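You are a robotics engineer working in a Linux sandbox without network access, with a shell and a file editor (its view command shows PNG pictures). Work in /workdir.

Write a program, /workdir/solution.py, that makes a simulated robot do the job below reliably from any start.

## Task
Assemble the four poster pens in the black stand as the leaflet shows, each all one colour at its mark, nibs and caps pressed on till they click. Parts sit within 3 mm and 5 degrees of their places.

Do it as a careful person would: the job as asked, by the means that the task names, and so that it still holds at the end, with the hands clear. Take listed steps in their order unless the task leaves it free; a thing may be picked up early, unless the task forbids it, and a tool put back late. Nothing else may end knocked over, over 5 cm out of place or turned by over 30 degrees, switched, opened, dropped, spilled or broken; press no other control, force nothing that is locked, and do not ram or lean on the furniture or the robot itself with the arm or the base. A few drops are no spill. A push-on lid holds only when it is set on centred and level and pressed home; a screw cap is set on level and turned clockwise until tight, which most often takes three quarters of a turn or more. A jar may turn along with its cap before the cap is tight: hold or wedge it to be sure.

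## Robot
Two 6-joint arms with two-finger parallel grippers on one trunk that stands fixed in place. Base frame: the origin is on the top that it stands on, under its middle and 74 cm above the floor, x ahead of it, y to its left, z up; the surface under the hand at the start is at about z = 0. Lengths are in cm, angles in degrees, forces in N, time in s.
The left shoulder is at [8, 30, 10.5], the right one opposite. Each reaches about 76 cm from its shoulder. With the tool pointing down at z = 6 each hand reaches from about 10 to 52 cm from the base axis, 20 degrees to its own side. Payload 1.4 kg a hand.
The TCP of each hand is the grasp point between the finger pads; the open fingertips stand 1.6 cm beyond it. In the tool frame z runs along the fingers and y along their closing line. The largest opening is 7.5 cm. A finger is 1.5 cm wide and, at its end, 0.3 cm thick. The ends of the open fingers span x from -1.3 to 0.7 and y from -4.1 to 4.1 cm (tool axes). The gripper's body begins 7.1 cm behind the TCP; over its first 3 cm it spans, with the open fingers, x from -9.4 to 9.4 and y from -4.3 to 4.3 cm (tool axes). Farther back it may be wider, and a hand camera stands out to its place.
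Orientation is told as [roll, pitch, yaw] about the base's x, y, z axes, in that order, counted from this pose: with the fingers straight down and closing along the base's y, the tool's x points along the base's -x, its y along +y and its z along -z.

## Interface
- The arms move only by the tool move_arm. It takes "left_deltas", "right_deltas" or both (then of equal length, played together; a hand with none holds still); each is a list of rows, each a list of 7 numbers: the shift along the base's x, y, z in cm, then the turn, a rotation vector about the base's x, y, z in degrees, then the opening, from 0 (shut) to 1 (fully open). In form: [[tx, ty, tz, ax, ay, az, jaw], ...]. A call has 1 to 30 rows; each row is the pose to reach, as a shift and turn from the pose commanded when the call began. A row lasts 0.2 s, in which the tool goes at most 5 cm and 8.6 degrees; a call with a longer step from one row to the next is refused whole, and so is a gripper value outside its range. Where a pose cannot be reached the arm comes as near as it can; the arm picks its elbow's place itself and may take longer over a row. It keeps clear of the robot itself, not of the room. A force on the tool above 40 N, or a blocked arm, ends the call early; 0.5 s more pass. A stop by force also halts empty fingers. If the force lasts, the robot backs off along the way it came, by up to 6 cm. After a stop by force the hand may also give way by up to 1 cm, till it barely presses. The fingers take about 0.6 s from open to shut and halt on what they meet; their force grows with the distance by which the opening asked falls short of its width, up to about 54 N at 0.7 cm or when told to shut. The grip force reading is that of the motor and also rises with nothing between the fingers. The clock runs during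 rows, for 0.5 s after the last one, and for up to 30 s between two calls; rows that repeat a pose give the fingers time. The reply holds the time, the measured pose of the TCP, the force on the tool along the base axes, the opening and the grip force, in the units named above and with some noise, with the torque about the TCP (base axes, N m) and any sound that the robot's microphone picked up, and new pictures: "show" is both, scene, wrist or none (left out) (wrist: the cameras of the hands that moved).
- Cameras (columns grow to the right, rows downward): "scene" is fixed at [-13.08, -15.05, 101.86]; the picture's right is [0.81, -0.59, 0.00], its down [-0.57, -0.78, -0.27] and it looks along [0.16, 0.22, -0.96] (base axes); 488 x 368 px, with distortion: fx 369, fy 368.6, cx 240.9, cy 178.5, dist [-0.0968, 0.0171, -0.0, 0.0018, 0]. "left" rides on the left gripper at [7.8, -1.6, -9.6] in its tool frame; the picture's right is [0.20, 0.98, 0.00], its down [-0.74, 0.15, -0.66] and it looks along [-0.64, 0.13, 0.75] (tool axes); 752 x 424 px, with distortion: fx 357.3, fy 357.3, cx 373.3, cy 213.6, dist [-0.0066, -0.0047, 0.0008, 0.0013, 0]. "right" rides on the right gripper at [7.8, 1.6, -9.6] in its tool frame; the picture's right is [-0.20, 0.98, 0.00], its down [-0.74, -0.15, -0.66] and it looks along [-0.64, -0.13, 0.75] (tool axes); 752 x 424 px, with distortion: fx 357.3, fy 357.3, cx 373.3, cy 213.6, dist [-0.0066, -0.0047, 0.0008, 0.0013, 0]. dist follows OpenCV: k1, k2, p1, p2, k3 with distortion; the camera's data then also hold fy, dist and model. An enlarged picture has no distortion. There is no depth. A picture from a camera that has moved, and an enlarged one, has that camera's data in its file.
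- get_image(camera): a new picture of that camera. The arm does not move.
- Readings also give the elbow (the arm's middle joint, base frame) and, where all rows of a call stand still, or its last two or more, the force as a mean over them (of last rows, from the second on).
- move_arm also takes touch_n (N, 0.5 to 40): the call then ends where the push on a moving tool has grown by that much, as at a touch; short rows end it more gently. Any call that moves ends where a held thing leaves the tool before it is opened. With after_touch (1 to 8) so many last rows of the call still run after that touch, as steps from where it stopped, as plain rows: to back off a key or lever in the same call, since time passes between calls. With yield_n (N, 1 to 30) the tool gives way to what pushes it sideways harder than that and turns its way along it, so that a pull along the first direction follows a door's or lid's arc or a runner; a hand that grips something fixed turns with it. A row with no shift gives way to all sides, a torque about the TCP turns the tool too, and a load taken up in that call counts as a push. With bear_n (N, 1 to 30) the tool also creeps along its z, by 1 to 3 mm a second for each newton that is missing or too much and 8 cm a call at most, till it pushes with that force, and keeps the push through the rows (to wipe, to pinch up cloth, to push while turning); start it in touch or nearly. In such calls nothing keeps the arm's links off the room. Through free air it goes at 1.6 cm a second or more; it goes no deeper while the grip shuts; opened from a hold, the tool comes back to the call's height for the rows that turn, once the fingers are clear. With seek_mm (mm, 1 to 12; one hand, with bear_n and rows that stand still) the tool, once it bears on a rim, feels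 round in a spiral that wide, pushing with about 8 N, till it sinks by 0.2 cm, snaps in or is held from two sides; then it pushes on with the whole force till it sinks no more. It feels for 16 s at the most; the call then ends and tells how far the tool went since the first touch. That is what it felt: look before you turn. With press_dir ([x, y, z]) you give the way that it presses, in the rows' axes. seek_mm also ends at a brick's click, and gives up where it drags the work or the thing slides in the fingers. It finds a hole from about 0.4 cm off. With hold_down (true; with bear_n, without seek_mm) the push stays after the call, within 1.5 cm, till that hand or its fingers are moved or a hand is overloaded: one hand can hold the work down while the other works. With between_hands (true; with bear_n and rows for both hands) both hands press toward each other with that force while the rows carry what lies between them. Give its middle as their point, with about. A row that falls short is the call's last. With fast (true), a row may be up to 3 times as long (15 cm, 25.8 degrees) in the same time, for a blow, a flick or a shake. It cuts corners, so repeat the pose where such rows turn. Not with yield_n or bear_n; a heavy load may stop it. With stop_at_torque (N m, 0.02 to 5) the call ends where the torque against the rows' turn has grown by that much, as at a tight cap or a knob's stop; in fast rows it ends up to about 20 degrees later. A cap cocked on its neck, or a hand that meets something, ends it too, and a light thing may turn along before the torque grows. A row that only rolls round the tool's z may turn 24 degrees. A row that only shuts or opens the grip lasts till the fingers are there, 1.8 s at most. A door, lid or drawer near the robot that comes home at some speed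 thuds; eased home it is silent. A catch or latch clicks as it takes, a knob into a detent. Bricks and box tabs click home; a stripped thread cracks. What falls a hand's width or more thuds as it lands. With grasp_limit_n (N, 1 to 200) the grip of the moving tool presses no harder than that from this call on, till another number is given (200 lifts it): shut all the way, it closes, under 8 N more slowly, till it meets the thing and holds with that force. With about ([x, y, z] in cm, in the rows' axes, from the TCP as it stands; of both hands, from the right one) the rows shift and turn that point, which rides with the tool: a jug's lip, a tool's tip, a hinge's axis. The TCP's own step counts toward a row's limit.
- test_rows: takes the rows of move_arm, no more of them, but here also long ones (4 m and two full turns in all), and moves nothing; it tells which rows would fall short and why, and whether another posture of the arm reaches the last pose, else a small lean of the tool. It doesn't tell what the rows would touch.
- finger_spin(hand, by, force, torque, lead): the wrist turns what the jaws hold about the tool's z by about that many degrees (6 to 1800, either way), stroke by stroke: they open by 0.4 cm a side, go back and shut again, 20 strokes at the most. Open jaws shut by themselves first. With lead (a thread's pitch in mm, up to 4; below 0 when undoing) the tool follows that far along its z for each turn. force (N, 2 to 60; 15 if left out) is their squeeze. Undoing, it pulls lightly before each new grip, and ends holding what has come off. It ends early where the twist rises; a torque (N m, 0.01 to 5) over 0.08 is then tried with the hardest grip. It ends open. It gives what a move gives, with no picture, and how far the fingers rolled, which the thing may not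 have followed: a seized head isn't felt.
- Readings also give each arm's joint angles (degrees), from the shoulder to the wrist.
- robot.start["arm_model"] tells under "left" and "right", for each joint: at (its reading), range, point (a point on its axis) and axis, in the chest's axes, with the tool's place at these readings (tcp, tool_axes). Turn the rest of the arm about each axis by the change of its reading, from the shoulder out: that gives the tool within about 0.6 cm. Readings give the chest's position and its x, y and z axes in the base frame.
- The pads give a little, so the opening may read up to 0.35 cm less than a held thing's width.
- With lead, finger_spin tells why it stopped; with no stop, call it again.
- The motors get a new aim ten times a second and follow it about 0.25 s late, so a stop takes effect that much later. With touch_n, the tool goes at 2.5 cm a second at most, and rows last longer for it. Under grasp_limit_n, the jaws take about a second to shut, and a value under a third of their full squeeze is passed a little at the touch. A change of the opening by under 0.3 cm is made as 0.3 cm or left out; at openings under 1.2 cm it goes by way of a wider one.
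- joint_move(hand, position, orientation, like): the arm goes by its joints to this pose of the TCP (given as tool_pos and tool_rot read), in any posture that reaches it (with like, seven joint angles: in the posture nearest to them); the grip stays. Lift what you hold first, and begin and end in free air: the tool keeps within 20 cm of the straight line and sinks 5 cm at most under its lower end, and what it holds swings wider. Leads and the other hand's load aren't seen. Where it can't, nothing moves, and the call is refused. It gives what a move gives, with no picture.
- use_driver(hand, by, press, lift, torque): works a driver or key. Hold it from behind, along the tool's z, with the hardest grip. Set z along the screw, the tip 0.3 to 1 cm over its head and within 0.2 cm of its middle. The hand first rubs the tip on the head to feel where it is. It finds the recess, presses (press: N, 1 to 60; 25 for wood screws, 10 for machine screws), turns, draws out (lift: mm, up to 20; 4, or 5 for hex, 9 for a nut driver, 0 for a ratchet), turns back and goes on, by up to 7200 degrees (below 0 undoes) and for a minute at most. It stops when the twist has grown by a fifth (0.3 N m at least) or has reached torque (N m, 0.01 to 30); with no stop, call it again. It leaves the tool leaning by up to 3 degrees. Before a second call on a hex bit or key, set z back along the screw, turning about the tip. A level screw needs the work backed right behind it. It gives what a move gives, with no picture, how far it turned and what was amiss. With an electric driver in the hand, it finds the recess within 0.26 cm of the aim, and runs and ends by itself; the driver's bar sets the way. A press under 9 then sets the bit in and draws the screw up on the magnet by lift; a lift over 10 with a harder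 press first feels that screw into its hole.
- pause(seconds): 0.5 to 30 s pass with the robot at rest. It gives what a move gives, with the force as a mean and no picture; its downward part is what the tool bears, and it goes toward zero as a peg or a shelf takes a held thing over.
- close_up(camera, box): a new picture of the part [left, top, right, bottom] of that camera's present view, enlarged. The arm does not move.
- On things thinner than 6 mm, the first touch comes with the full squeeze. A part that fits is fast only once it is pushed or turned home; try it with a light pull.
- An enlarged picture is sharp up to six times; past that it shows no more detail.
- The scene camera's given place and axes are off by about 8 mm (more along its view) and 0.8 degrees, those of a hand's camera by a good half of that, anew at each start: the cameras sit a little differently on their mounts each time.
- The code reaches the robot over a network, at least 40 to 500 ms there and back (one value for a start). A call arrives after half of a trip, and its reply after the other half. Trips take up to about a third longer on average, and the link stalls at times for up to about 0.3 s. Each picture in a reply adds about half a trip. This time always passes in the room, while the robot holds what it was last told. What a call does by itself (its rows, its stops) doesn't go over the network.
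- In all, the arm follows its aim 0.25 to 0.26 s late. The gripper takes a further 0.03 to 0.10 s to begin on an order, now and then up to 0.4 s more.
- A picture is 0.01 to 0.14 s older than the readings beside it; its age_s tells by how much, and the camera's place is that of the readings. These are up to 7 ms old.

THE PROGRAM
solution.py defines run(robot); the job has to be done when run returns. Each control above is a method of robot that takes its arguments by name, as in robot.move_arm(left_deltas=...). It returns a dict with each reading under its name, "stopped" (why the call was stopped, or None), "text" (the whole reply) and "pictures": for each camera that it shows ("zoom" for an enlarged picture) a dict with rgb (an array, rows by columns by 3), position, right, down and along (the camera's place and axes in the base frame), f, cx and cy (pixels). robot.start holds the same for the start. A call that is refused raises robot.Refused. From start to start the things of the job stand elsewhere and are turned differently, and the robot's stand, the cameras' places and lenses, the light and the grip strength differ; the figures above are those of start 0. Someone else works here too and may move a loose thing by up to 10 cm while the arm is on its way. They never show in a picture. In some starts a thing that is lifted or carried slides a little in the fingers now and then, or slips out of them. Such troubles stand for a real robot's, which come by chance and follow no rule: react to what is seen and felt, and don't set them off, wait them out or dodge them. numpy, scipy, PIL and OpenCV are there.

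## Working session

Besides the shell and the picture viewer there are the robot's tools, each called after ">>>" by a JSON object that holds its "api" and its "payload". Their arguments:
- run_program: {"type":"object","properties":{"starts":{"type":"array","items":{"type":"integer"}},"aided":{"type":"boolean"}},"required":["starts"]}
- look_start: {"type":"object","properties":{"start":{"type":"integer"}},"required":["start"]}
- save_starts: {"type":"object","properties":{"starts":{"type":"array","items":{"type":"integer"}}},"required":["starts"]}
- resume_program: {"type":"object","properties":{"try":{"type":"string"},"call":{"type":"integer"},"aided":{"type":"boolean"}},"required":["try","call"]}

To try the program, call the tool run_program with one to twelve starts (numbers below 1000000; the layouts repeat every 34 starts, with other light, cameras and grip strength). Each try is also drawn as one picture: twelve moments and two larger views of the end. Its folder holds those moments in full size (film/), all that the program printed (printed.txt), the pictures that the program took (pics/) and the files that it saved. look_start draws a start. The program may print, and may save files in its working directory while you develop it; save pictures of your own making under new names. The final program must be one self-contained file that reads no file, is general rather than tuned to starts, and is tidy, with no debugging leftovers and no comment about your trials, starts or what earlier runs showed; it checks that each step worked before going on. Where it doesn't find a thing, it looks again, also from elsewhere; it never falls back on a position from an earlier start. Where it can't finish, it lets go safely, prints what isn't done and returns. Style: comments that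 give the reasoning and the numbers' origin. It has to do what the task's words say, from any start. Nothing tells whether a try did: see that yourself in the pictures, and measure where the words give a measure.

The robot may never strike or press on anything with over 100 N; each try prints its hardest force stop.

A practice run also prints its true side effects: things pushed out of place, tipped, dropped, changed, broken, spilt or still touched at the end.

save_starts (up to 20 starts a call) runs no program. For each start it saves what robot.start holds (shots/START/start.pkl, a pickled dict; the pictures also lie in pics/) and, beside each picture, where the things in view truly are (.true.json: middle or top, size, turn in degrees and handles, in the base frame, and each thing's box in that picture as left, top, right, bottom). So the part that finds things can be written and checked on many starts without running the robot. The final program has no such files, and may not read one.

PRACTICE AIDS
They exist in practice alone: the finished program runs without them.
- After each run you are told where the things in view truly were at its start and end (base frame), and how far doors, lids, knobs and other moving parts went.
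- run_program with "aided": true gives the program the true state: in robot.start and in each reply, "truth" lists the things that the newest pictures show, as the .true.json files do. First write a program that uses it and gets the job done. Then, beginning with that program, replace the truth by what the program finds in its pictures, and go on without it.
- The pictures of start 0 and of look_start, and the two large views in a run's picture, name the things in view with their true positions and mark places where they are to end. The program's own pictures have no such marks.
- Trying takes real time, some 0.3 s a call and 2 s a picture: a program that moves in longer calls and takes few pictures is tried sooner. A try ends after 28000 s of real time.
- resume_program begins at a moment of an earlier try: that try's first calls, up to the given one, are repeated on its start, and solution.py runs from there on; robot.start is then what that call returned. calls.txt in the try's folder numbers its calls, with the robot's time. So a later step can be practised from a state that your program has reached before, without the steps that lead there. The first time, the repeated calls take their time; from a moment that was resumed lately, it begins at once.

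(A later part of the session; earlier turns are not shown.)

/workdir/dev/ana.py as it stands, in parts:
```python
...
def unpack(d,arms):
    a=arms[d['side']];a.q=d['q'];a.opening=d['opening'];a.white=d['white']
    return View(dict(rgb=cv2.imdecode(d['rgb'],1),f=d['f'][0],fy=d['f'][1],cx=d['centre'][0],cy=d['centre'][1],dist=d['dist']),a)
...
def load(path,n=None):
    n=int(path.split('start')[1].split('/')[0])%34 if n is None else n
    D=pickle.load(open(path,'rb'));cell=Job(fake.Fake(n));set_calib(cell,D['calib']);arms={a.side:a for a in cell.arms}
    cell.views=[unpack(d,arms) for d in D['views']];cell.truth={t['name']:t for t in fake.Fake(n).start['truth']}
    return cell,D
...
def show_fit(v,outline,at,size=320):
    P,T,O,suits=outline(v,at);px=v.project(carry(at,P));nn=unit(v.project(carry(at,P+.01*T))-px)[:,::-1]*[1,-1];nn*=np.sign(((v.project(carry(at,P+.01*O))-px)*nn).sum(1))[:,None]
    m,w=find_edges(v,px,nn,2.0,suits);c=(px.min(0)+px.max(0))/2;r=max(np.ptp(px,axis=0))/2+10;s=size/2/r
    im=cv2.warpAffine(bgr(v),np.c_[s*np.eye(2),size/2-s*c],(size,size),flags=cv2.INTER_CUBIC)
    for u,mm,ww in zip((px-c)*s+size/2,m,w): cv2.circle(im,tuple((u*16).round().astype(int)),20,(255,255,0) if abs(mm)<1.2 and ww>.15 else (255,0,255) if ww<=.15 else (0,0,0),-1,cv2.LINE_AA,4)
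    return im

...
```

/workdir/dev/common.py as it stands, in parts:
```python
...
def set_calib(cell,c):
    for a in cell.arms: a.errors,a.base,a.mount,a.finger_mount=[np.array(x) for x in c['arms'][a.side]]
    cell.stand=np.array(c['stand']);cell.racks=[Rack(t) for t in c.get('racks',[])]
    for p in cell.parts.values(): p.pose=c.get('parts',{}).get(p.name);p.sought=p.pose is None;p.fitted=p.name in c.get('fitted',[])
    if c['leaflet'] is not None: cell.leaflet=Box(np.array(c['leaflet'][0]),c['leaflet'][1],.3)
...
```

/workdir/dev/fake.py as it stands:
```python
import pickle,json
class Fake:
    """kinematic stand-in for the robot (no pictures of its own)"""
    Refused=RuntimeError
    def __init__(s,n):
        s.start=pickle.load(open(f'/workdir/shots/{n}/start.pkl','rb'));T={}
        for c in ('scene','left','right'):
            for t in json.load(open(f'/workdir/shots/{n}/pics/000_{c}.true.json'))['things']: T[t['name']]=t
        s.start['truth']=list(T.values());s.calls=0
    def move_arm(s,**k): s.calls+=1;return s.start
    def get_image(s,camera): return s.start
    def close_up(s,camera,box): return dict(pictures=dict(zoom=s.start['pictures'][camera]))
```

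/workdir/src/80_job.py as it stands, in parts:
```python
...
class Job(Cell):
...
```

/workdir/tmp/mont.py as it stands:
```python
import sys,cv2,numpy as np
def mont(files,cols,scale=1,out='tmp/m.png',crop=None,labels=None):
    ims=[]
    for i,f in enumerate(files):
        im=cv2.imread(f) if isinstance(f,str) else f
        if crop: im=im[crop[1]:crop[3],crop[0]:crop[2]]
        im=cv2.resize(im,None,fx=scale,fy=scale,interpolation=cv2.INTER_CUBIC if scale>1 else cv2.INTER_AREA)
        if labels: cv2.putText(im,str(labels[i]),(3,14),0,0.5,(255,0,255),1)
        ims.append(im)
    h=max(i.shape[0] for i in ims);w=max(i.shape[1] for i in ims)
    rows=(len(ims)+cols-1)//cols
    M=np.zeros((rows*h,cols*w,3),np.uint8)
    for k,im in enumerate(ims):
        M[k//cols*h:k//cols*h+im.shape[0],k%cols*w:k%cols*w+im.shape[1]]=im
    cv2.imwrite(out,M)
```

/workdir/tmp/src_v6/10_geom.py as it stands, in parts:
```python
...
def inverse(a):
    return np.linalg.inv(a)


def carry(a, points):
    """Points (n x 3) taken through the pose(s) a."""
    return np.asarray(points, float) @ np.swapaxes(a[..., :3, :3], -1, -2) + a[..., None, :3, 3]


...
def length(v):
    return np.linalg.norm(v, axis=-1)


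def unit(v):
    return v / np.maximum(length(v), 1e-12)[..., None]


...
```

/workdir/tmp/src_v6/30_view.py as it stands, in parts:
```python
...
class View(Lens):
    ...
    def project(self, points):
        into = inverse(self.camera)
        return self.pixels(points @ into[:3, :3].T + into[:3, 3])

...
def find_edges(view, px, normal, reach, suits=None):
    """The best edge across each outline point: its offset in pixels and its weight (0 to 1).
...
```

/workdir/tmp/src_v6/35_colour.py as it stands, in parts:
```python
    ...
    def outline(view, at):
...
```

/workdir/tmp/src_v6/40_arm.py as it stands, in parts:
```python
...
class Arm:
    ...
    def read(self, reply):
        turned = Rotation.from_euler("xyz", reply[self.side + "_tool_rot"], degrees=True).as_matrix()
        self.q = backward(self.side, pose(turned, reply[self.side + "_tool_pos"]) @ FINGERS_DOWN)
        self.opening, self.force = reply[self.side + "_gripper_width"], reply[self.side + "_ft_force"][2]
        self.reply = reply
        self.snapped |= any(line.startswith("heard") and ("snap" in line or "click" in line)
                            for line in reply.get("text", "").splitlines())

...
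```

View /workdir/tmp/a.png

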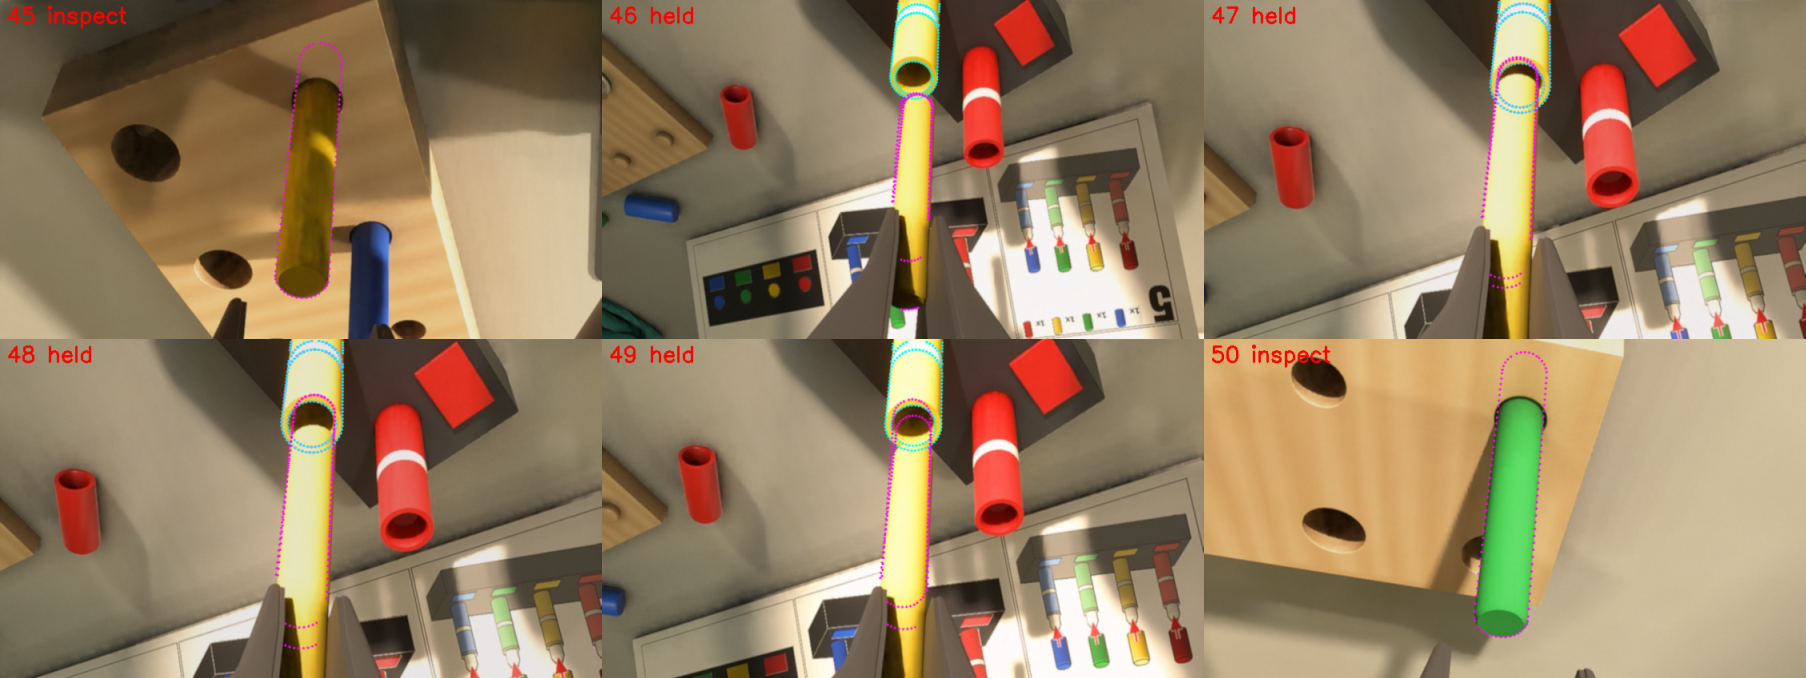

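```bash
cd /workdir && cat dev/ana.py; cat src/30_view.py src/35_colour.py
```

```text
import glob,sys,time,json
exec(''.join(open(f).read() for f in sorted(glob.glob('/workdir/src/*.py')))+open('/workdir/dev/common.py').read())
sys.path[:0]=['/workdir/tmp','/workdir/dev']
from mont import mont
import fake
def unpack(d,arms):
    a=arms[d['side']];a.q=d['q'];a.opening=d['opening'];a.white=d['white']
    return View(dict(rgb=cv2.imdecode(d['rgb'],1),f=d['f'][0],fy=d['f'][1],cx=d['centre'][0],cy=d['centre'][1],dist=d['dist']),a)
def draw(v,pts,im=None,col=(255,0,255)):
    im=v.rgb[...,::-1].copy() if im is None else im
    if len(pts):
      for u in v.project(pts): cv2.circle(im,tuple((u*16).round().astype(int)),14,col,-1,cv2.LINE_AA,4)
    return im
def load9(n):
    D=pickle.load(open(f'/workdir/runs/009_start{n}/cal.pkl','rb'));arms={h:Arm(fake.Fake(n),h) for h in SIDES}
    for F in D['fingers']:
        V=[unpack(d,arms) for d in F];V[0].arm.mount=V[0].arm.finger_mount=find_mount(V)[0]
    sight=[];views=[]
    for P,cmd,dq in D['views']:
        V=[unpack(d,arms) for d in P];views+=V;f=find_stand(V[-1]) or find_stand(V[0])
        if f is None: continue
        f=fit_outline(V,stand_outline(),f.pose,[2]*3+[6]*3,0.15);sight.append((V[0],inverse(V[0].camera)@f.pose,f.covariance))
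    return D,arms,views,sight
def load(path,n=None):
    n=int(path.split('start')[1].split('/')[0])%34 if n is None else n
    D=pickle.load(open(path,'rb'));cell=Job(fake.Fake(n));set_calib(cell,D['calib']);arms={a.side:a for a in cell.arms}
    cell.views=[unpack(d,arms) for d in D['views']];cell.truth={t['name']:t for t in fake.Fake(n).start['truth']}
    return cell,D
def bgr(v): return v.rgb[...,::-1].copy()
def fit_params(setg,g,items,its=4,reach=2.5,prior=None,show=True):
    """items: [view, outline factory, pose, prior pose, spread]; per-view poses are free within spread"""
    g=np.array(g,float);n=len(g);g0=g.copy()
    for it in range(its):
        H=np.diag(1/np.array(prior if prior is not None else [1.]*n)**2);b=H@(g0-g);rs=[];fo=[]
        for s in items:
            v,mk,at,pr,sp=s;setg(g);f=fit_outline([v],mk(),at,sp,0.12 if it<2 else .03,pr);at=s[2]=f.pose;fo.append(f.found)
            P,T,O,suits=mk()(v,at)
            if not len(P): continue
            px=v.project(carry(at,P));nn=unit(v.project(carry(at,P+.01*T))-px)[:,::-1]*[1,-1];nn*=np.sign(((v.project(carry(at,P+.01*O))-px)*nn).sum(1))[:,None]
            r=reach*(3 if it<2 else 1);m,w=find_edges(v,px,nn,r,suits);J=[]
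            try:
                for k in range(n):
                    setg(g+1e-6*np.eye(n)[k]);J.append(((v.project(carry(at,mk()(v,at)[0]))-px)*nn).sum(1)/1e-6)
            except ValueError: continue
            for k in range(6): J.append(((v.project(carry(at@twist(1e-4*np.eye(6)[k]),P))-px)*nn).sum(1)/1e-4)
            J=np.array(J).T;w=w/(1+(m/(.3*r))**2)**2/2.25;A=(J.T*w)@J;c=(J.T*w)@m;S=np.diag(1/np.array(sp,float)**2);A[n:,n:]+=S;c[n:]-=S@untwist(inverse(pr)@at)
            K=A[:n,n:]@np.linalg.inv(A[n:,n:]);H=H+A[:n,:n]-K@A[n:,:n];b=b+c[:n]-K@c[n:];rs.append(np.median(abs(m)))
        g=g+np.linalg.solve(H,b)
    setg(g)
    if show: print(len(rs),np.round(g,3).tolist(),'+-',np.round(np.sqrt(np.diag(np.linalg.inv(H))),3).tolist(),'res %.2f found %.2f'%(np.mean(rs),np.mean(fo)))
    return g
def show_fit(v,outline,at,size=320):
    P,T,O,suits=outline(v,at);px=v.project(carry(at,P));nn=unit(v.project(carry(at,P+.01*T))-px)[:,::-1]*[1,-1];nn*=np.sign(((v.project(carry(at,P+.01*O))-px)*nn).sum(1))[:,None]
    m,w=find_edges(v,px,nn,2.0,suits);c=(px.min(0)+px.max(0))/2;r=max(np.ptp(px,axis=0))/2+10;s=size/2/r
    im=cv2.warpAffine(bgr(v),np.c_[s*np.eye(2),size/2-s*c],(size,size),flags=cv2.INTER_CUBIC)
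    for u,mm,ww in zip((px-c)*s+size/2,m,w): cv2.circle(im,tuple((u*16).round().astype(int)),20,(255,255,0) if abs(mm)<1.2 and ww>.15 else (255,0,255) if ww<=.15 else (0,0,0),-1,cv2.LINE_AA,4)
    return im

def shots(path,sel=None,cols=4,scale=.64):
    cell,D=load(path);arms={a.side:a for a in cell.arms};parts={p.name:p for p in cell.parts.values()};out=[]
    for k,(d,local,fits) in enumerate(D['shots']):
        if sel is not None and k not in sel: continue
        arms[d['side']].local=local;v=unpack(d,arms);im=bgr(v)
        for what,name,rel in fits:
            at=v.camera@rel;draw(v,carry(at,parts[name].outline()(v,at)[0]),im,(255,0,255) if what!='target' else (255,255,0))
        cv2.putText(im,'%d %s'%(k,fits[-1][0]),(8,28),0,.9,(0,0,255),2);out.append(cv2.resize(im,(752,424)))
    mont(out,cols,scale,out='/workdir/tmp/a.png')

# ------------------------------------------------------------------------------------------------
# Pictures, and fitting a known shape to their edges
# ------------------------------------------------------------------------------------------------

GAMMA = 1.8
CACHED_VIEWS = 5
COLOURS = ("red", "yellow", "green", "blue")


def nominal_mount(side):
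    """The hand camera in the tool frame, as the robot's description gives it."""
    s = SIDES[side]
    axes = np.array([[0.203 * s, 0.979, 0], [-0.739, 0.153 * s, -0.657], [-0.643, 0.133 * s, 0.754]]).T
    return pose(Rotation.from_matrix(axes).as_matrix(), [7.82, -1.63 * s, -9.62])


class Lens:
    def __init__(self, picture):
        self.f = np.array([picture["f"], picture.get("fy", picture["f"])])
        self.centre = np.array([picture["cx"], picture["cy"]])
        self.dist = np.asarray(picture.get("dist", np.zeros(5)), float)
        self.size = np.array(picture["rgb"].shape[1::-1])

    def pixels(self, points):
        """Where points of the camera's frame appear; far outside if they are behind it."""
        xy = np.clip(points[..., :2] / np.maximum(points[..., 2:], 1e-3), -1.6, 1.6)
        if self.dist.any():
            k1, k2, p1, p2, k3 = self.dist
            r2, cross = (xy**2).sum(-1, keepdims=True), 2 * xy[..., :1] * xy[..., 1:]
            xy = xy * (1 + r2 * (k1 + r2 * (k2 + r2 * k3))) + cross * [p1, p2] + (r2 + 2 * xy**2) * [p2, p1]
        return xy * self.f + self.centre

    def inside(self, px, border=2):
        return ((px >= border) & (px <= self.size - 1 - border)).all(-1)


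def behind_hand(points, eye, opening, margin=0.12):
    """Which points of the tool frame the fingers or the rail hide from the camera at eye."""
    depth = np.maximum(points[..., 2:] - eye[2], 1e-6)
    # Each ray is tested where it passes the fingers' front face, and at fixed heights.
    front = eye[2] + depth * (eye[0] - FINGER_FRONT) / np.maximum(eye[0] - points[..., :1], 1e-6)
    z = np.concatenate([np.clip(front, -6.2, 1.6), 0 * front + np.linspace(1.6 + margin, -6.2, 24)], -1)
    back, thick = finger_at(z)
    share = (z - eye[2]) / depth
    x = eye[0] + share * (points[..., :1] - eye[0])
    y = abs(eye[1] + share * (points[..., 1:2] - eye[1])) - opening / 2
    solid = (x < FINGER_FRONT + margin) & (x > back - margin) & (y > -margin) & (y < thick + margin)
    solid[..., -1] |= (x[..., -1] < FINGER_FRONT - 2.6) & (y[..., -1] < 2.6)
    return (solid & (share < 1)).any(-1) | (points[..., 2] < -6)


class View(Lens):
    """A hand camera's picture with the arm's readings, placed by the arm's calibration."""

    def __init__(self, picture, arm):
        super().__init__(picture)
        self.arm, self.q, self.opening = arm, arm.q.copy(), arm.opening
        self.rgb, self.white = picture["rgb"], arm.white
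        self.zoom = self.f[0] / arm.lens.f[0]
        self.place()

    def place(self):
        frames = self.arm.true_links(self.q)
        self.tool, self.upper_arm = frames[6], Rod(*carry(frames[1], [0 * Z, UPPER_ARM * Z]), 3.9)
        self.camera = self.tool @ self.arm.mount

    @property
    @functools.lru_cache(CACHED_VIEWS)
    def smooth(self):
        return cv2.GaussianBlur(self.rgb.astype(np.float32), (0, 0), 0.8)

    @property
    @functools.lru_cache(CACHED_VIEWS)
    def light(self):
        """The picture in linear light, where blur spreads an edge evenly to both sides."""
        return cv2.GaussianBlur(np.float32(np.arange(256) ** GAMMA)[self.rgb], (0, 0), 0.8)

    def eye_in(self, at):
        return carry(inverse(at), self.camera[None, :3, 3])[0]

    def project(self, points):
        into = inverse(self.camera)
        return self.pixels(points @ into[:3, :3].T + into[:3, 3])

    def sees(self, points, solids=(), margin=0.12):
        """Which points are in the picture and hidden neither by the arm nor by these solids."""
        into = inverse(self.tool)
        seen = self.inside(self.project(points))
        seen &= ~behind_hand(points @ into[:3, :3].T + into[:3, 3], self.arm.mount[:3, 3], self.opening, margin)
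        return seen & ~in_shadow(points, self.camera[:3, 3], [self.upper_arm, *solids], margin)


def in_shadow(points, eye, solids, margin):
    """Which points have one of the solids between them and the eye (by marching along the rays)."""
    flat = points.reshape(-1, 3)
    hidden = np.zeros(len(flat), bool)
    way, far = unit(eye - flat), length(eye - flat)
    for solid in solids:
        closest = np.clip(((solid.middle - flat) * way).sum(-1), 0, far)
        near = np.flatnonzero(~hidden & (length(flat + way * closest[:, None] - solid.middle) < solid.span + margin))
        gone = np.maximum(closest[near] - solid.span, 3 * margin + 0.1)
        for _ in range(24):
            if not len(near):
                break
            gap = solid.distance(flat[near] + way[near] * gone[:, None])
            hidden[near[gap < margin]] = True
            gone = gone + np.maximum(gap, 0.15)
            on = (gap >= margin) & (gone < np.minimum(far[near], closest[near] + solid.span))
            near, gone = near[on], gone[on]
    return hidden.reshape(points.shape[:-1])


def sample(image, px):
    """The image at sub-pixel places (any shape of n x m x 2, or n x 2)."""
    flat = px.reshape(-1, 2).astype(np.float32)
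    padded = np.resize(flat, (len(flat) // 1000 + 1, 1000, 2))
    values = cv2.remap(image, padded, None, cv2.INTER_LINEAR, borderMode=cv2.BORDER_REPLICATE)
    return values.reshape((-1,) + image.shape[2:])[:len(flat)].reshape(px.shape[:-1] + image.shape[2:])


def find_edges(view, px, normal, reach, suits=None):
    """The best edge across each outline point: its offset in pixels and its weight (0 to 1).

    suits(inner, outer) rates the colours on the two sides of a candidate."""
    half = int(np.ceil(reach)) + 4
    offsets = np.arange(-half - 4, half + 0.1, 0.5)
    places = px[:, None] + normal[:, None] * offsets[:, None]
    lengthwise = normal[:, None, ::-1] * [1.5, -1.5]
    light = sum(sample(view.light, places + k * lengthwise) for k in (-1, 0, 1)) / 3
    profile = light ** (1 / GAMMA)
    slope = length(profile[:, 2:] - profile[:, :-2])[:, 4:-4]
    offsets, inner, outer = offsets[5:-5], profile[:, :-10], profile[:, 10:]
    # Contrast counts against the brightness, so that edges in the shade are found too.
    contrast = slope / (8 + 0.06 * length(profile[:, 5:-5]))
    merit = contrast / (contrast + 0.5) * (1 if suits is None else suits(inner, outer))
    peak = (slope >= np.roll(slope, 1, 1)) & (slope >= np.roll(slope, -1, 1)) & (abs(offsets) <= reach)
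    best = np.argmax(merit * peak * np.exp(-0.5 * (offsets / reach) ** 2), 1)
    rows = np.arange(len(px))
    close = abs(offsets - offsets[best, None]) <= 2.5
    rise = (light[:, 2:] - light[:, :-2])[:, 4:-4]
    slope = (rise * unit(rise[rows, best, None])).sum(-1) * close
    share = np.maximum(slope - 0.6 * slope.max(1, keepdims=True), 0) + 1e-9 * close
    weight = (merit * peak)[rows, best]
    return (share * offsets).sum(1) / share.sum(1), np.clip((weight - 0.12) / 0.45, 0, 1)


class Fit:
    """A fitted pose, its covariance (in its own axes) and the share of its outline that was found."""

    def __init__(self, at, covariance, found, count):
        self.pose, self.covariance, self.found, self.count = at, covariance, found, count


def fit_outline(views, outline, start, spread, reach, prior=None):
    """Moves a pose till the outline lies on the pictures' edges.

    outline(view, pose) gives the visible edge points, their tangents and outward directions (all
    in the shape's frame), and a colour test. spread is how far (cm and degrees, own axes) the pose
    may be from prior; reach is how far the edges may be at first, in cm."""
    at, prior = start, start if prior is None else prior
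    stiffness = np.diag(1 / np.asarray(spread, float) ** 2)
    information, found, count = stiffness, 0.0, 0
    for shrink in (1, 1, 0.6, 0.35, 0.2, 0.1, 0):
        rows, misses, weights, windows = [], [], [], []
        for view in views:
            points, tangents, outward, suits = outline(view, at)
            if not len(points):
                continue
            into = inverse(view.camera) @ at
            px = view.pixels(carry(into, points))
            normal = unit(view.pixels(carry(into, points + 0.01 * tangents)) - px)[:, ::-1] * [1, -1]
            normal *= np.sign(((view.pixels(carry(into, points + 0.01 * outward)) - px) * normal).sum(1))[:, None]
            window = np.clip(shrink * reach * view.f[0] / np.median(carry(into, points)[:, 2]), 2.0, 45)
            miss, weight = find_edges(view, px, normal, window, suits)
            nudged = view.pixels(carry(into @ twist(0.001 * np.eye(6)), points))
            rows.append((((nudged - px) * normal).sum(-1) / 0.001).T)
            misses.append(miss), weights.append(weight), windows.append(np.full(len(px), window))
        if not rows:
            break
        rows, misses, weights, windows = map(np.concatenate, (rows, misses, weights, windows))
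        drift, move = untwist(inverse(prior) @ at), np.zeros(6)
        for scale in (1, 0.5, 0.3, 0.25, 0.25):
            left = misses - rows @ move
            # Neighbouring edge points share their errors, so each counts as if good to 1.5 pixels.
            trust = weights / (1 + (left / (scale * windows + 0.2)) ** 2) ** 2 / 1.5**2
            information = (rows.T * trust) @ rows + stiffness
            move = np.linalg.solve(information, (rows.T * trust) @ misses - stiffness @ drift)
        at = at @ twist(move)
        found, count = np.mean((abs(misses - rows @ move) < 1.2) & (weights > 0.15)), len(misses)
    return Fit(at, np.linalg.inv(information), found, count)


# Hue (degrees), its tolerance and the least saturation of the four colours once the light's cast is
# taken out. Yellow needs the most saturation, to tell it from the wooden racks (hue 30, 0.2 to 0.5).
HUES = np.float32([0, 50, 130, 220])
HUE_TOLERANCE = np.float32([17, 14, 28, 24])
LEAST_SATURATION = np.float32([0.42, 0.52, 0.33, 0.33])
CLIPPED, BLEACHED = 247, 222  # some cameras' brightest values are as low as 230
GLARE = np.float32(0.45)
TINTS = unit(np.array([[2.0, -1, -1], [1, 1, -2], [-1, 2, -1], [-1, 0, 1]]))  # the colours' directions from grey


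def ramp(value, low, high):
    return np.clip((value - low) / (high - low), 0, 1)


def white_of(rgb):
    """The light's colour: the table and the leaflet are grey and fill most of any picture."""
    pixels = rgb[::6, ::6].reshape(-1, 3).astype(float)
    top, low = pixels.max(1), pixels.min(1)
    grey = (top > 70) & (top < 245) & (low > 0.62 * top)
    return np.median(pixels[grey] / top[grey, None], 0) if grey.sum() > 300 else None


def hsv_of(rgb, white):
    """Hue, saturation and value without the light's cast. Channels that sunlight has clipped are put
    back as in grey, or in a hue of 40 degrees, between those of wood and yellow."""
    clipped = np.moveaxis(rgb > CLIPPED, -1, 0)
    red, green, blue = np.moveaxis(np.asarray(rgb, np.float32) / np.float32(white) / 255, -1, 0)
    blue = np.maximum(blue, clipped[2] * np.minimum(red, green))
    green = np.maximum(green, clipped[1] * clipped[0] * blue)
    red = np.maximum(red, clipped[0] * (green + np.float32(0.48) * (green - blue)))
    return cv2.cvtColor(np.stack([red, green, blue], -1).reshape(1, -1, 3), cv2.COLOR_RGB2HSV).reshape(rgb.shape)


def colour_shares(rgb, white):
    """How well each pixel matches each of the four colours (last axis, 0 to 1)."""
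    hsv = hsv_of(rgb, white)
    off_hue = abs((hsv[..., :1] - HUES + 180) % 360 - 180) / HUE_TOLERANCE
    shares = (ramp(off_hue, 1.25, 0.75) * ramp(hsv[..., 1:2] - LEAST_SATURATION, -0.08, 0.08)
              * ramp(hsv[..., 2:] * hsv[..., 1:2], 0.035, 0.08)).astype(np.float32)
    # In the sun yellow bleaches to white, so glare may or may not be yellow.
    shares[..., 1] = np.maximum(shares[..., 1], GLARE * (rgb[..., :2].min(-1) > BLEACHED))
    return shares


@functools.lru_cache(CACHED_VIEWS)
def shares_of(view):
    return colour_shares(view.smooth, view.white)


def brighter_outside(inner, outer):
    return ramp(outer.sum(-1) / (inner.sum(-1) + 1), 1.0, 1.25)


def finger_outline(view, _at=None):
    """The fingers' outer edges and tips, in the tool frame."""
    z = np.r_[np.linspace(1.4, 0, 12), np.linspace(-0.25, -4.8, 22)]
    points, tangents, outward = [], [], []
    for s in (-1, 1):
        edge, next_edge = (np.c_[np.full(len(z), FINGER_FRONT), s * (view.opening / 2 + finger_at(at)[1]), at]
                           for at in (z, z - 0.01))
        points += [edge, [[FINGER_FRONT - 0.08, s * (view.opening / 2 + y), 1.58] for y in (0.08, 0.11, 0.14, 0.17)]]
        tangents += [unit(next_edge - edge), [Y] * 4]
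        outward += [[s * Y] * len(z), [Z] * 4]
    return np.vstack(points), np.vstack(tangents), np.vstack(outward), brighter_outside


def find_mount(views):
    """Where the camera sits on the hand (it is up to 1.3 cm off), from the fingers in its pictures."""
    shifts = grid(*[np.arange(-1.56, 1.6, 0.12)] * 3)
    score = np.zeros(len(shifts))
    for view in views:
        points, tangents, outward, _ = finger_outline(view)
        into = inverse(view.arm.mount)
        px = view.pixels(carry(into, points))
        normal = unit(view.pixels(carry(into, points + 0.01 * tangents)) - px)[:, ::-1] * [1, -1]
        normal *= np.sign(((view.pixels(carry(into, points + 0.01 * outward)) - px) * normal).sum(1))[:, None]
        light = cv2.GaussianBlur(np.log(view.smooth.max(-1) + 20), (0, 0), 1.8 * view.zoom)
        slopes = np.dstack(np.gradient(light)[::-1]) * view.zoom
        moved = view.pixels(carry(into, points + shifts[:, None]))
        score += (np.clip((sample(slopes, moved) * normal).sum(-1), -0.04, 0.06) * view.inside(moved)).mean(1)
    tool = views[0].tool
    fit = fit_outline(views, finger_outline, tool @ shift(shifts[score.argmax()]), [0.5] * 3 + [0.3] * 3, 0.15, tool)
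    return inverse(fit.pose) @ views[0].camera, fit.found


# ------------------------------------------------------------------------------------------------
# The stand. Its frame lies on the table under its middle, x along the row, the marks towards -y.
# The measures come from enlarged pictures of it.
# ------------------------------------------------------------------------------------------------

STAND_SIZE = np.array([19.95, 7.16, 3.7])
SLOT_X = np.array([-7.5, -2.5, 2.5, 7.5])
HOLE_Y, HOLE_RADIUS, HOLE_FLOOR = 0.41, 0.945, 1.0
MARK_Y, MARK_SIZE, MARK_TOP = -2.19, np.array([2.783, 1.79]), 3.85


def rectangle(middle, size, count):
    """Points along a level rectangle's sides, with tangents and outward directions."""
    outward = np.repeat([X, Y, -X, -Y], count, 0)
    tangents = np.cross(Z, outward)
    lengthwise = np.tile(np.linspace(-0.88, 0.88, count), 4)[:, None]
    return middle + (outward + lengthwise * tangents) * np.r_[np.asarray(size) / 2, 0], tangents, outward


def circle(middle, radius, count):
    angles = 2 * np.pi * np.arange(count) / count
    outward = np.c_[np.cos(angles), np.sin(angles), np.zeros(count)]
    return middle + radius * outward, np.cross(Z, outward), outward


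def stand_outline(solids=()):
    """For fit_outline; solids are what may hide parts of the stand."""

    def outline(view, at):
        eye = view.eye_in(at)
        pieces, kinds = [], []
        for colour, x in enumerate(SLOT_X):
            pieces += [rectangle([x, MARK_Y, MARK_TOP], MARK_SIZE, 9), circle([x, HOLE_Y, STAND_SIZE[2]], HOLE_RADIUS, 24)]
            kinds += [colour] * 36 + [-1] * 24
        points, tangents, outward = rectangle([0, 0, STAND_SIZE[2]], STAND_SIZE[:2], 24)
        points[((eye - points) * outward).sum(1) > 0, 2] = 0
        pieces.append((points, tangents, outward))
        points, tangents, outward = (np.vstack(part) for part in zip(*pieces))
        seen = view.sees(carry(at, points), solids, 0.15)
        kinds = np.array(kinds + [-1] * 96)[seen]

        def suits(inner, outer):
            rows = np.arange(len(kinds))
            own = colour_shares(inner, view.white)[rows, :, kinds] * ramp(inner.max(-1) / (outer.max(-1) + 1), 1, 1.3)
            return np.where(kinds[:, None] >= 0, own, brighter_outside(inner, outer))

        return points[seen], tangents[seen], outward[seen], suits

    return outline


def blobs(view, least=25):
    """For each colour, the middles and areas of its patches in the picture."""
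    found = []
    for colour in range(4):
        _, _, stats, middles = cv2.connectedComponentsWithStats((shares_of(view)[..., colour] > 0.5).astype(np.uint8))
        big = [k for k in np.argsort(-stats[:, 4]) if k and stats[k, 4] >= least][:12]
        found.append(middles[big])
    return found


def on_plane(view, px, height):
    """The points at this height that lie behind these pixels (the slight distortion is ignored)."""
    rays = np.c_[(px - view.centre) / view.f, np.ones(len(px))] @ view.camera[:3, :3].T
    eye = view.camera[:3, 3]
    return eye + rays * ((height - eye[2]) / np.minimum(rays[:, 2], -1e-3))[:, None]


def find_stand(view):
    """Looks for the stand anywhere in a picture, even before the arm is calibrated."""
    spots = [on_plane(view, px, MARK_TOP) for px in blobs(view)]
    on_mark = np.vstack([grid([x - 0.9, x, x + 0.9], [MARK_Y - 0.4, MARK_Y + 0.4], [0]) for x in SLOT_X])
    black = np.vstack([grid([-5, 0, 5], [MARK_Y, HOLE_Y, 2.4], [0]), grid(SLOT_X, [HOLE_Y, 2.4], [0])])
    grey = np.median(view.smooth.max(-1))
    best, best_score = None, 0.6
    for i, j in itertools.combinations(range(4), 2):
        for a, b in itertools.product(spots[i], spots[j]):
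            # An arm that is 2 cm off in height makes things look up to a fifth larger or smaller.
            scale = length(b - a) / (SLOT_X[j] - SLOT_X[i])
            if not 0.78 < scale < 1.3:
                continue
            heading = turn(2, np.degrees(np.arctan2(*(b - a)[1::-1])))
            places = carry(shift(a) @ heading, scale * (np.vstack([on_mark, black]) - [SLOT_X[i], MARK_Y, 0]))
            seen, px = view.sees(places), view.project(places)
            match = sample(shares_of(view), px[:24])[np.arange(24), np.repeat(range(4), 6)] * seen[:24]
            dark = ramp(sample(view.smooth, px[24:]).max(-1) / grey, 1.0, 0.8)[seen[24:]]
            score = match.sum() / max(seen[:24].sum(), 20) * dark.sum() / max(len(dark), 8)
            if score > best_score:
                # Undo the scale by sliding the stand along the line of sight.
                eye, middle = view.camera[:3, 3], carry(shift(a) @ heading, [[-scale * SLOT_X[i], -scale * MARK_Y, 0]])[0]
                best, best_score = shift(eye + (middle - eye) / scale - MARK_TOP * Z) @ heading, score
    if best is None:
        return None
    fit = fit_outline([view], stand_outline(), best, [1.5] * 3 + [5] * 3, 0.7)
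    return fit if fit.found > 0.5 and fit.count > 120 else None
```

```bash
cd /workdir && cat > tmp/i1.py <<'E'
exec(open('/workdir/dev/ana.py').read())
cell,D=load('/workdir/runs/035_start83/state.pkl');arms={a.side:a for a in cell.arms};parts={p.name:p for p in cell.parts.values()};out=[]
for k in (46,47):
    d,local,fits=D['shots'][k];arms[d['side']].local=local;v=unpack(d,arms)
    for what,name,rel in fits:
        if 'core' in name: out.append(show_fit(v,parts[name].outline(),v.camera@rel,640));print(k,what,(inverse(v.tool)@v.camera@rel)[:3,2:])
mont(out,2,1,out='/workdir/tmp/a.png')
E
python3 tmp/i1.py; grep -h "moved in hand" runs/03[0-5]_*/log.txt | python3 -c "
import sys,re,numpy as np
v=np.array([np.array(re.findall(r'\[([^]]*)\]',l)[0].split(),float) for l in sys.stdin]);print(len(v))
np.set_printoptions(precision=2,suppress=True)
big=v[(np.linalg.norm(v[:,:3],axis=1)>.6)|(np.linalg.norm(v[:,3:5],axis=1)>5)];print(len(big))"
grep -B2 "moved in hand" runs/03[0-5]_*/log.txt | python3 -c "
import sys,re,numpy as np
L=sys.stdin.read().split('\n')
for i,l in enumerate(L):
    if 'moved in hand' in l:
        v=np.array(re.findall(r'\[([^]]*)\]',l)[0].split(),float)
        if np.linalg.norm(v[:3])>.6 or np.linalg.norm(v[3:5])>5:
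            print(l[5:18],' '.join(L[i-1].split('log.txt-')[1].split()[1:7]),'<-',L[i-2].split('log.txt-')[1].split()[5:7] if 'doubt' in L[i-2] else '',v[:5])
"
```

```text
46 doubt [[-0.35  1.58]
 [ 0.01 -0.05]
 [-0.94  6.99]]
46 held [[-0.17  0.86]
 [-0.03  0.22]
 [-0.99  8.85]]
47 doubt [[-0.2   1.25]
 [-0.03  0.2 ]
 [-0.98  9.  ]]
47 held [[-0.18  1.05]
 [-0.03  0.26]
 [-0.98  9.47]]
1524
15
030_start82/l #14 red barrel m0.89 f0.94 n186 <- ['f0.46', 'n191'] [-0.86 -0.03 -0.02 -0.29  7.57]
030_start82/l #15 red barrel m0.83 f0.87 n180 <-  [-0.59  0.01  0.15  0.22  3.12]
031_start39/l #38 green core m0.92 f0.93 n74 <-  [ 0.27 -0.01 -0.2   0.23 -5.2 ]
031_start39/l #88 yellow cap m0.67 f0.71 n95 <- ['f0.71', 'n95'] [ 0.47 -0.09  0.21 -0.56 -5.46]
031_start39/l #90 yellow cap m0.62 f0.65 n101 <- ['f0.43', 'n97'] [-0.33  0.03 -0.2   0.63  9.78]
031_start39/l #93 green cap m0.81 f0.84 n115 <- ['f0.52', 'n82'] [-1.03 -0.27  0.39 -4.5  17.14]
031_start39/l #102 green cap m0.83 f0.87 n107 <- ['f0.52', 'n81'] [-1.36 -0.38 -0.77 -2.87 16.44]
031_start61/l #31 red core m0.83 f0.84 n67 <-  [-0.38 -0.07 -0.08 -0.91  4.97]
031_start61/l #32 red core m0.96 f0.97 n70 <- ['f0.62', 'n71'] [ 0.35  0.07  0.16  1.09 -5.39]
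032_start77/l #123 blue cap m0.87 f0.89 n74 <-  [ 0.9   0.04  0.17 -0.32  0.93]
035_start83/l #46 yellow core m0.74 f0.85 n84 <- ['f0.59', 'n68'] [ 1.11  0.22 -1.48  1.58 -9.19]
035_start83/l #47 yellow core m0.64 f0.76 n76 <- ['f0.62', 'n87'] [-0.07  0.02 -0.65  0.12  0.65]
035_start83/l #48 yellow core m0.59 f0.72 n88 <- ['f0.59', 'n95'] [-0.52 -0.09  0.11 -1.12  6.03]
035_start83/l #49 yellow core m0.64 f0.75 n84 <- ['f0.50', 'n92'] [ 0.54  0.09 -0.92  1.01 -6.17]
035_start87/l #81 yellow cap m0.82 f0.91 n116 <- ['f0.71', 'n106'] [-0.5  -0.56  0.08 -8.86  8.04]
```

View /workdir/tmp/a.png

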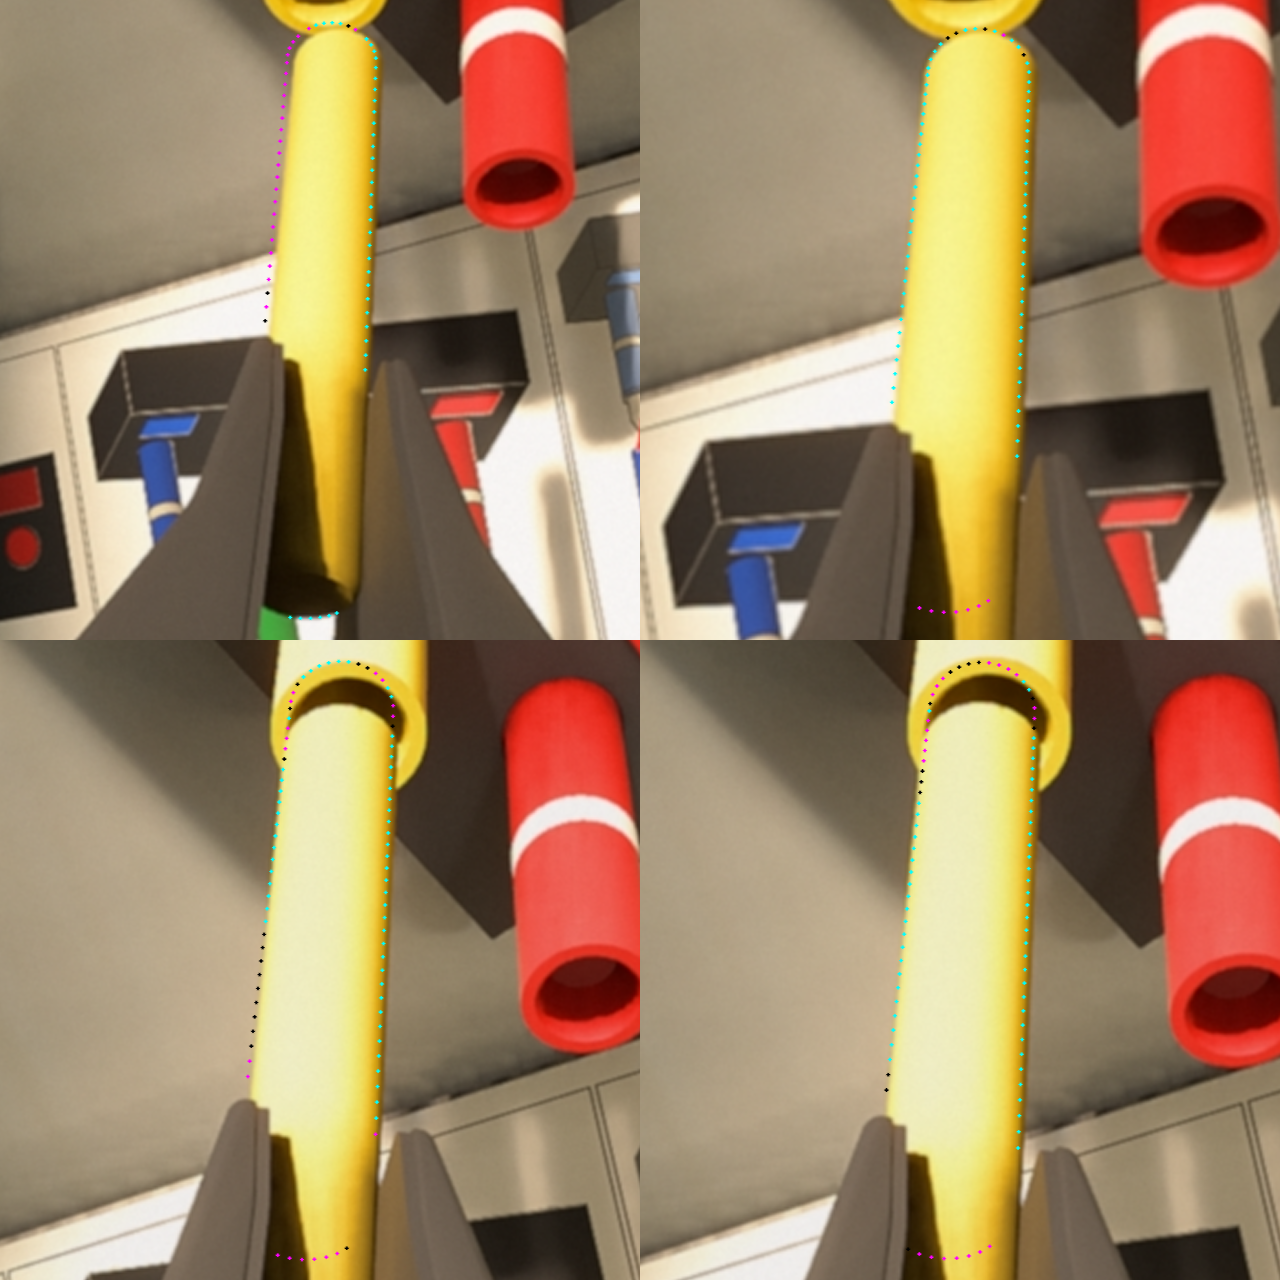

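```bash
cd /workdir && cat > tmp/i2.py <<'E'
exec(open('/workdir/dev/ana.py').read())
def ends(v,outline,at):
    P,T,O,suits=outline(v,at)
    if not len(P): return 0,0,0
    px=v.project(carry(at,P));nn=unit(v.project(carry(at,P+.01*T))-px)[:,::-1]*[1,-1];nn*=np.sign(((v.project(carry(at,P+.01*O))-px)*nn).sum(1))[:,None]
    m,w=find_edges(v,px,nn,2.0,suits);hit=(abs(m)<1.2)&(w>.15);e=abs(T[:,2])<.3
    return round(hit.mean(),2),round(hit[e].mean(),2) if e.any() else 0,int(e.sum())
out=[]
for path in sorted(glob.glob('/workdir/runs/03[0-5]_*/state.pkl')):
    D=pickle.load(open(path,'rb'));cell=light=Job(fake.Fake(0));set_calib(cell,D['calib']);arms={a.side:a for a in cell.arms};parts={p.name:p for p in cell.parts.values()}
    for k,(d,local,fits) in enumerate(D['shots']):
        for a,b in zip(fits,fits[1:]):
            if a[0]=='doubt' and b[0] in('held','target') and a[1]==b[1] and abs(a[2]-b[2]).max()>1e-6:
                arms[d['side']].local=local;v=unpack(d,arms);o=parts[a[1]].outline()
                ea,eb=ends(v,o,v.camera@a[2]),ends(v,o,v.camera@b[2]);mv=length((a[2]-b[2])[:3,3])
                print(len(out)//2,path[14:26],k,b[0],a[1],[float(x) for x in ea],[float(x) for x in eb],'%.2f'%mv,'REJ'*int(eb[1]<ea[1]+.05))
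                if ea[2] and eb[2]:
                  for f in (a,b):
                    im=show_fit(v,o,v.camera@f[2],240);cv2.putText(im,str(len(out)//2),(4,20),0,.7,(0,0,255),2);out.append(im)
mont(out,8,1,out='/workdir/tmp/a.png')
E
python3 tmp/i2.py
```

```text
0 030_start43/ 66 held yellow nib [0.54, 0.65, 52.0] [0.82, 0.9, 51.0] 0.38 
1 030_start82/ 14 held red barrel [0.48, 0.39, 140.0] [0.94, 0.92, 130.0] 0.72 
2 031_start39/ 74 target blue barrel [0.84, 0.76, 62.0] [0.96, 0.97, 62.0] 0.06 
3 031_start39/ 89 held yellow cap [0.62, 0.54, 68.0] [0.64, 0.56, 68.0] 0.26 REJ
4 031_start39/ 90 held yellow cap [0.5, 0.38, 68.0] [0.66, 0.61, 74.0] 0.25 
5 031_start39/ 93 held green cap [0.54, 0.72, 40.0] [0.84, 0.63, 49.0] 1.53 REJ
6 031_start39/ 94 target green nib [0.0, 0.0, 100.0] [0.05, 0.06, 81.0] 0.67 
7 031_start39/ 102 held green cap [0.61, 0.71, 41.0] [0.84, 0.69, 42.0] 1.70 REJ
8 031_start61/ 32 held red core [0.65, 0.74, 23.0] [0.97, 0.96, 24.0] 1.13 
9 031_start61/ 34 held red core [0.65, 0.7, 23.0] [0.99, 0.96, 23.0] 0.99 
10 031_start61/ 78 target yellow barrel [0.78, 0.75, 102.0] [0.88, 0.91, 102.0] 0.35 
11 031_start74/ 20 held green barrel [0.8, 0.73, 136.0] [0.93, 0.91, 137.0] 0.19 
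12 031_start74/ 57 target green barrel [0.43, 0.14, 22.0] [0.83, 0.86, 22.0] 0.38 
13 031_start74/ 90 held yellow cap [0.52, 0.39, 72.0] [0.62, 0.44, 70.0] 0.28 
14 031_start95/ 39 held green core [0.65, 0.71, 21.0] [1.0, 1.0, 24.0] 0.86 
15 032_start108 72 held yellow cap [0.64, 0.52, 69.0] [0.76, 0.7, 69.0] 0.19 
16 032_start116 86 held blue cap [0.7, 0.54, 41.0] [0.7, 0.52, 42.0] 0.03 REJ
17 032_start120 87 held green cap [0.66, 0.46, 41.0] [0.68, 0.5, 42.0] 0.08 REJ
18 032_start129 52 target green barrel [0.4, 0.22, 41.0] [0.87, 0.86, 37.0] 0.22 
19 032_start77/ 67 held blue core [0.66, 0.32, 22.0] [0.77, 0.5, 24.0] 0.44 
20 032_start77/ 79 target yellow barrel [0.4, 0.15, 46.0] [0.57, 0.23, 48.0] 0.42 
21 032_start77/ 82 target yellow barrel [0.5, 0.16, 50.0] [0.55, 0.2, 49.0] 0.40 REJ
22 032_start77/ 112 target yellow nib [0.38, 0.33, 76.0] [0.34, 0.29, 77.0] 0.41 REJ
23 032_start89/ 38 held green core [0.68, 0.35, 23.0] [0.82, 0.57, 23.0] 0.40 
24 032_start89/ 43 held blue core [0.68, 0.43, 21.0] [0.93, 0.91, 22.0] 0.71 
25 032_start89/ 86 held red cap [0.69, 0.81, 67.0] [0.81, 0.81, 67.0] 0.06 REJ
26 032_start89/ 96 held blue cap [0.64, 0.55, 42.0] [0.71, 0.56, 41.0] 0.04 REJ
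27 032_start89/ 97 held blue cap [0.59, 0.55, 42.0] [0.69, 0.57, 40.0] 0.08 REJ
28 034_start142 75 held yellow cap [0.63, 0.49, 67.0] [0.74, 0.66, 68.0] 0.19 
29 034_start163 58 target green barrel [0.64, 0.51, 41.0] [0.85, 0.84, 38.0] 0.09 
30 034_start36/ 66 held yellow cap [0.71, 0.57, 42.0] [0.78, 0.64, 42.0] 0.11 
31 034_start36/ 98 held green cap [0.72, 0.59, 54.0] [0.92, 0.92, 59.0] 0.13 
32 034_start36/ 112 held red cap [0.76, 0.9, 39.0] [0.86, 0.9, 39.0] 0.13 REJ
33 034_start38/ 62 target blue barrel [0.08, 0.06, 35.0] [0.15, 0.11, 37.0] 0.20 
34 034_start38/ 63 target blue barrel [0.16, 0.17, 35.0] [0.37, 0.14, 36.0] 0.47 REJ
35 034_start38/ 86 target green nib [0.09, 0.05, 38.0] [0.25, 0.11, 44.0] 0.40 
36 034_start41/ 19 held green barrel [0.76, 0.66, 137.0] [0.88, 0.83, 134.0] 0.20 
37 034_start41/ 20 held green barrel [0.8, 0.73, 140.0] [0.89, 0.87, 139.0] 0.14 
38 034_start41/ 67 held green cap [0.74, 0.56, 41.0] [0.74, 0.56, 41.0] 0.08 REJ
39 034_start50/ 60 held yellow core [0.93, 0.88, 24.0] [0.93, 0.83, 24.0] 0.02 REJ
40 034_start50/ 85 held blue nib [0.55, 0.45, 56.0] [0.62, 0.55, 56.0] 0.21 
41 034_start50/ 87 held blue nib [0.54, 0.44, 57.0] [0.82, 0.79, 57.0] 0.14 
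42 034_start50/ 107 held green cap [0.53, 0.42, 64.0] [0.78, 0.71, 63.0] 0.19 
43 034_start51/ 71 held red cap [0.75, 0.6, 40.0] [0.74, 0.59, 41.0] 0.03 REJ
44 034_start51/ 74 held yellow cap [0.71, 0.57, 40.0] [0.87, 0.82, 39.0] 0.52 
45 035_start69/ 52 target green barrel [0.58, 0.31, 35.0] [0.96, 0.94, 34.0] 0.11 
46 035_start71/ 102 target red nib [0.59, 0.66, 77.0] [0.78, 0.87, 78.0] 0.06 
47 035_start71/ 108 held green cap [0.56, 0.43, 69.0] [0.65, 0.54, 68.0] 0.08 
48 035_start73/ 56 held red nib [0.72, 0.68, 103.0] [0.88, 0.89, 105.0] 0.34 
49 035_start76/ 74 held blue cap [0.42, 0.11, 44.0] [0.68, 0.52, 42.0] 0.64 
50 035_start83/ 46 held yellow core [0.57, 0.67, 21.0] [0.86, 0.48, 23.0] 2.01 REJ
51 035_start83/ 47 held yellow core [0.61, 0.35, 23.0] [0.63, 0.08, 24.0] 0.52 REJ
52 035_start83/ 48 held yellow core [0.57, 0.29, 24.0] [0.72, 0.46, 24.0] 0.34 
53 035_start83/ 49 held yellow core [0.54, 0.38, 24.0] [0.61, 0.14, 29.0] 1.24 REJ
54 035_start87/ 63 held green nib [0.74, 0.68, 56.0] [0.82, 0.8, 56.0] 0.07 
55 035_start87/ 81 target yellow nib [0.0, 0.0, 88.0] [0.02, 0.03, 99.0] 0.68 REJ
56 035_start87/ 81 held yellow cap [0.75, 0.85, 40.0] [0.91, 0.78, 50.0] 0.73 REJ
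57 035_start87/ 82 held yellow cap [0.72, 0.36, 50.0] [0.9, 0.76, 50.0] 0.30 
58 035_start87/ 96 held green cap [0.51, 0.45, 66.0] [0.64, 0.66, 67.0] 0.19 
```

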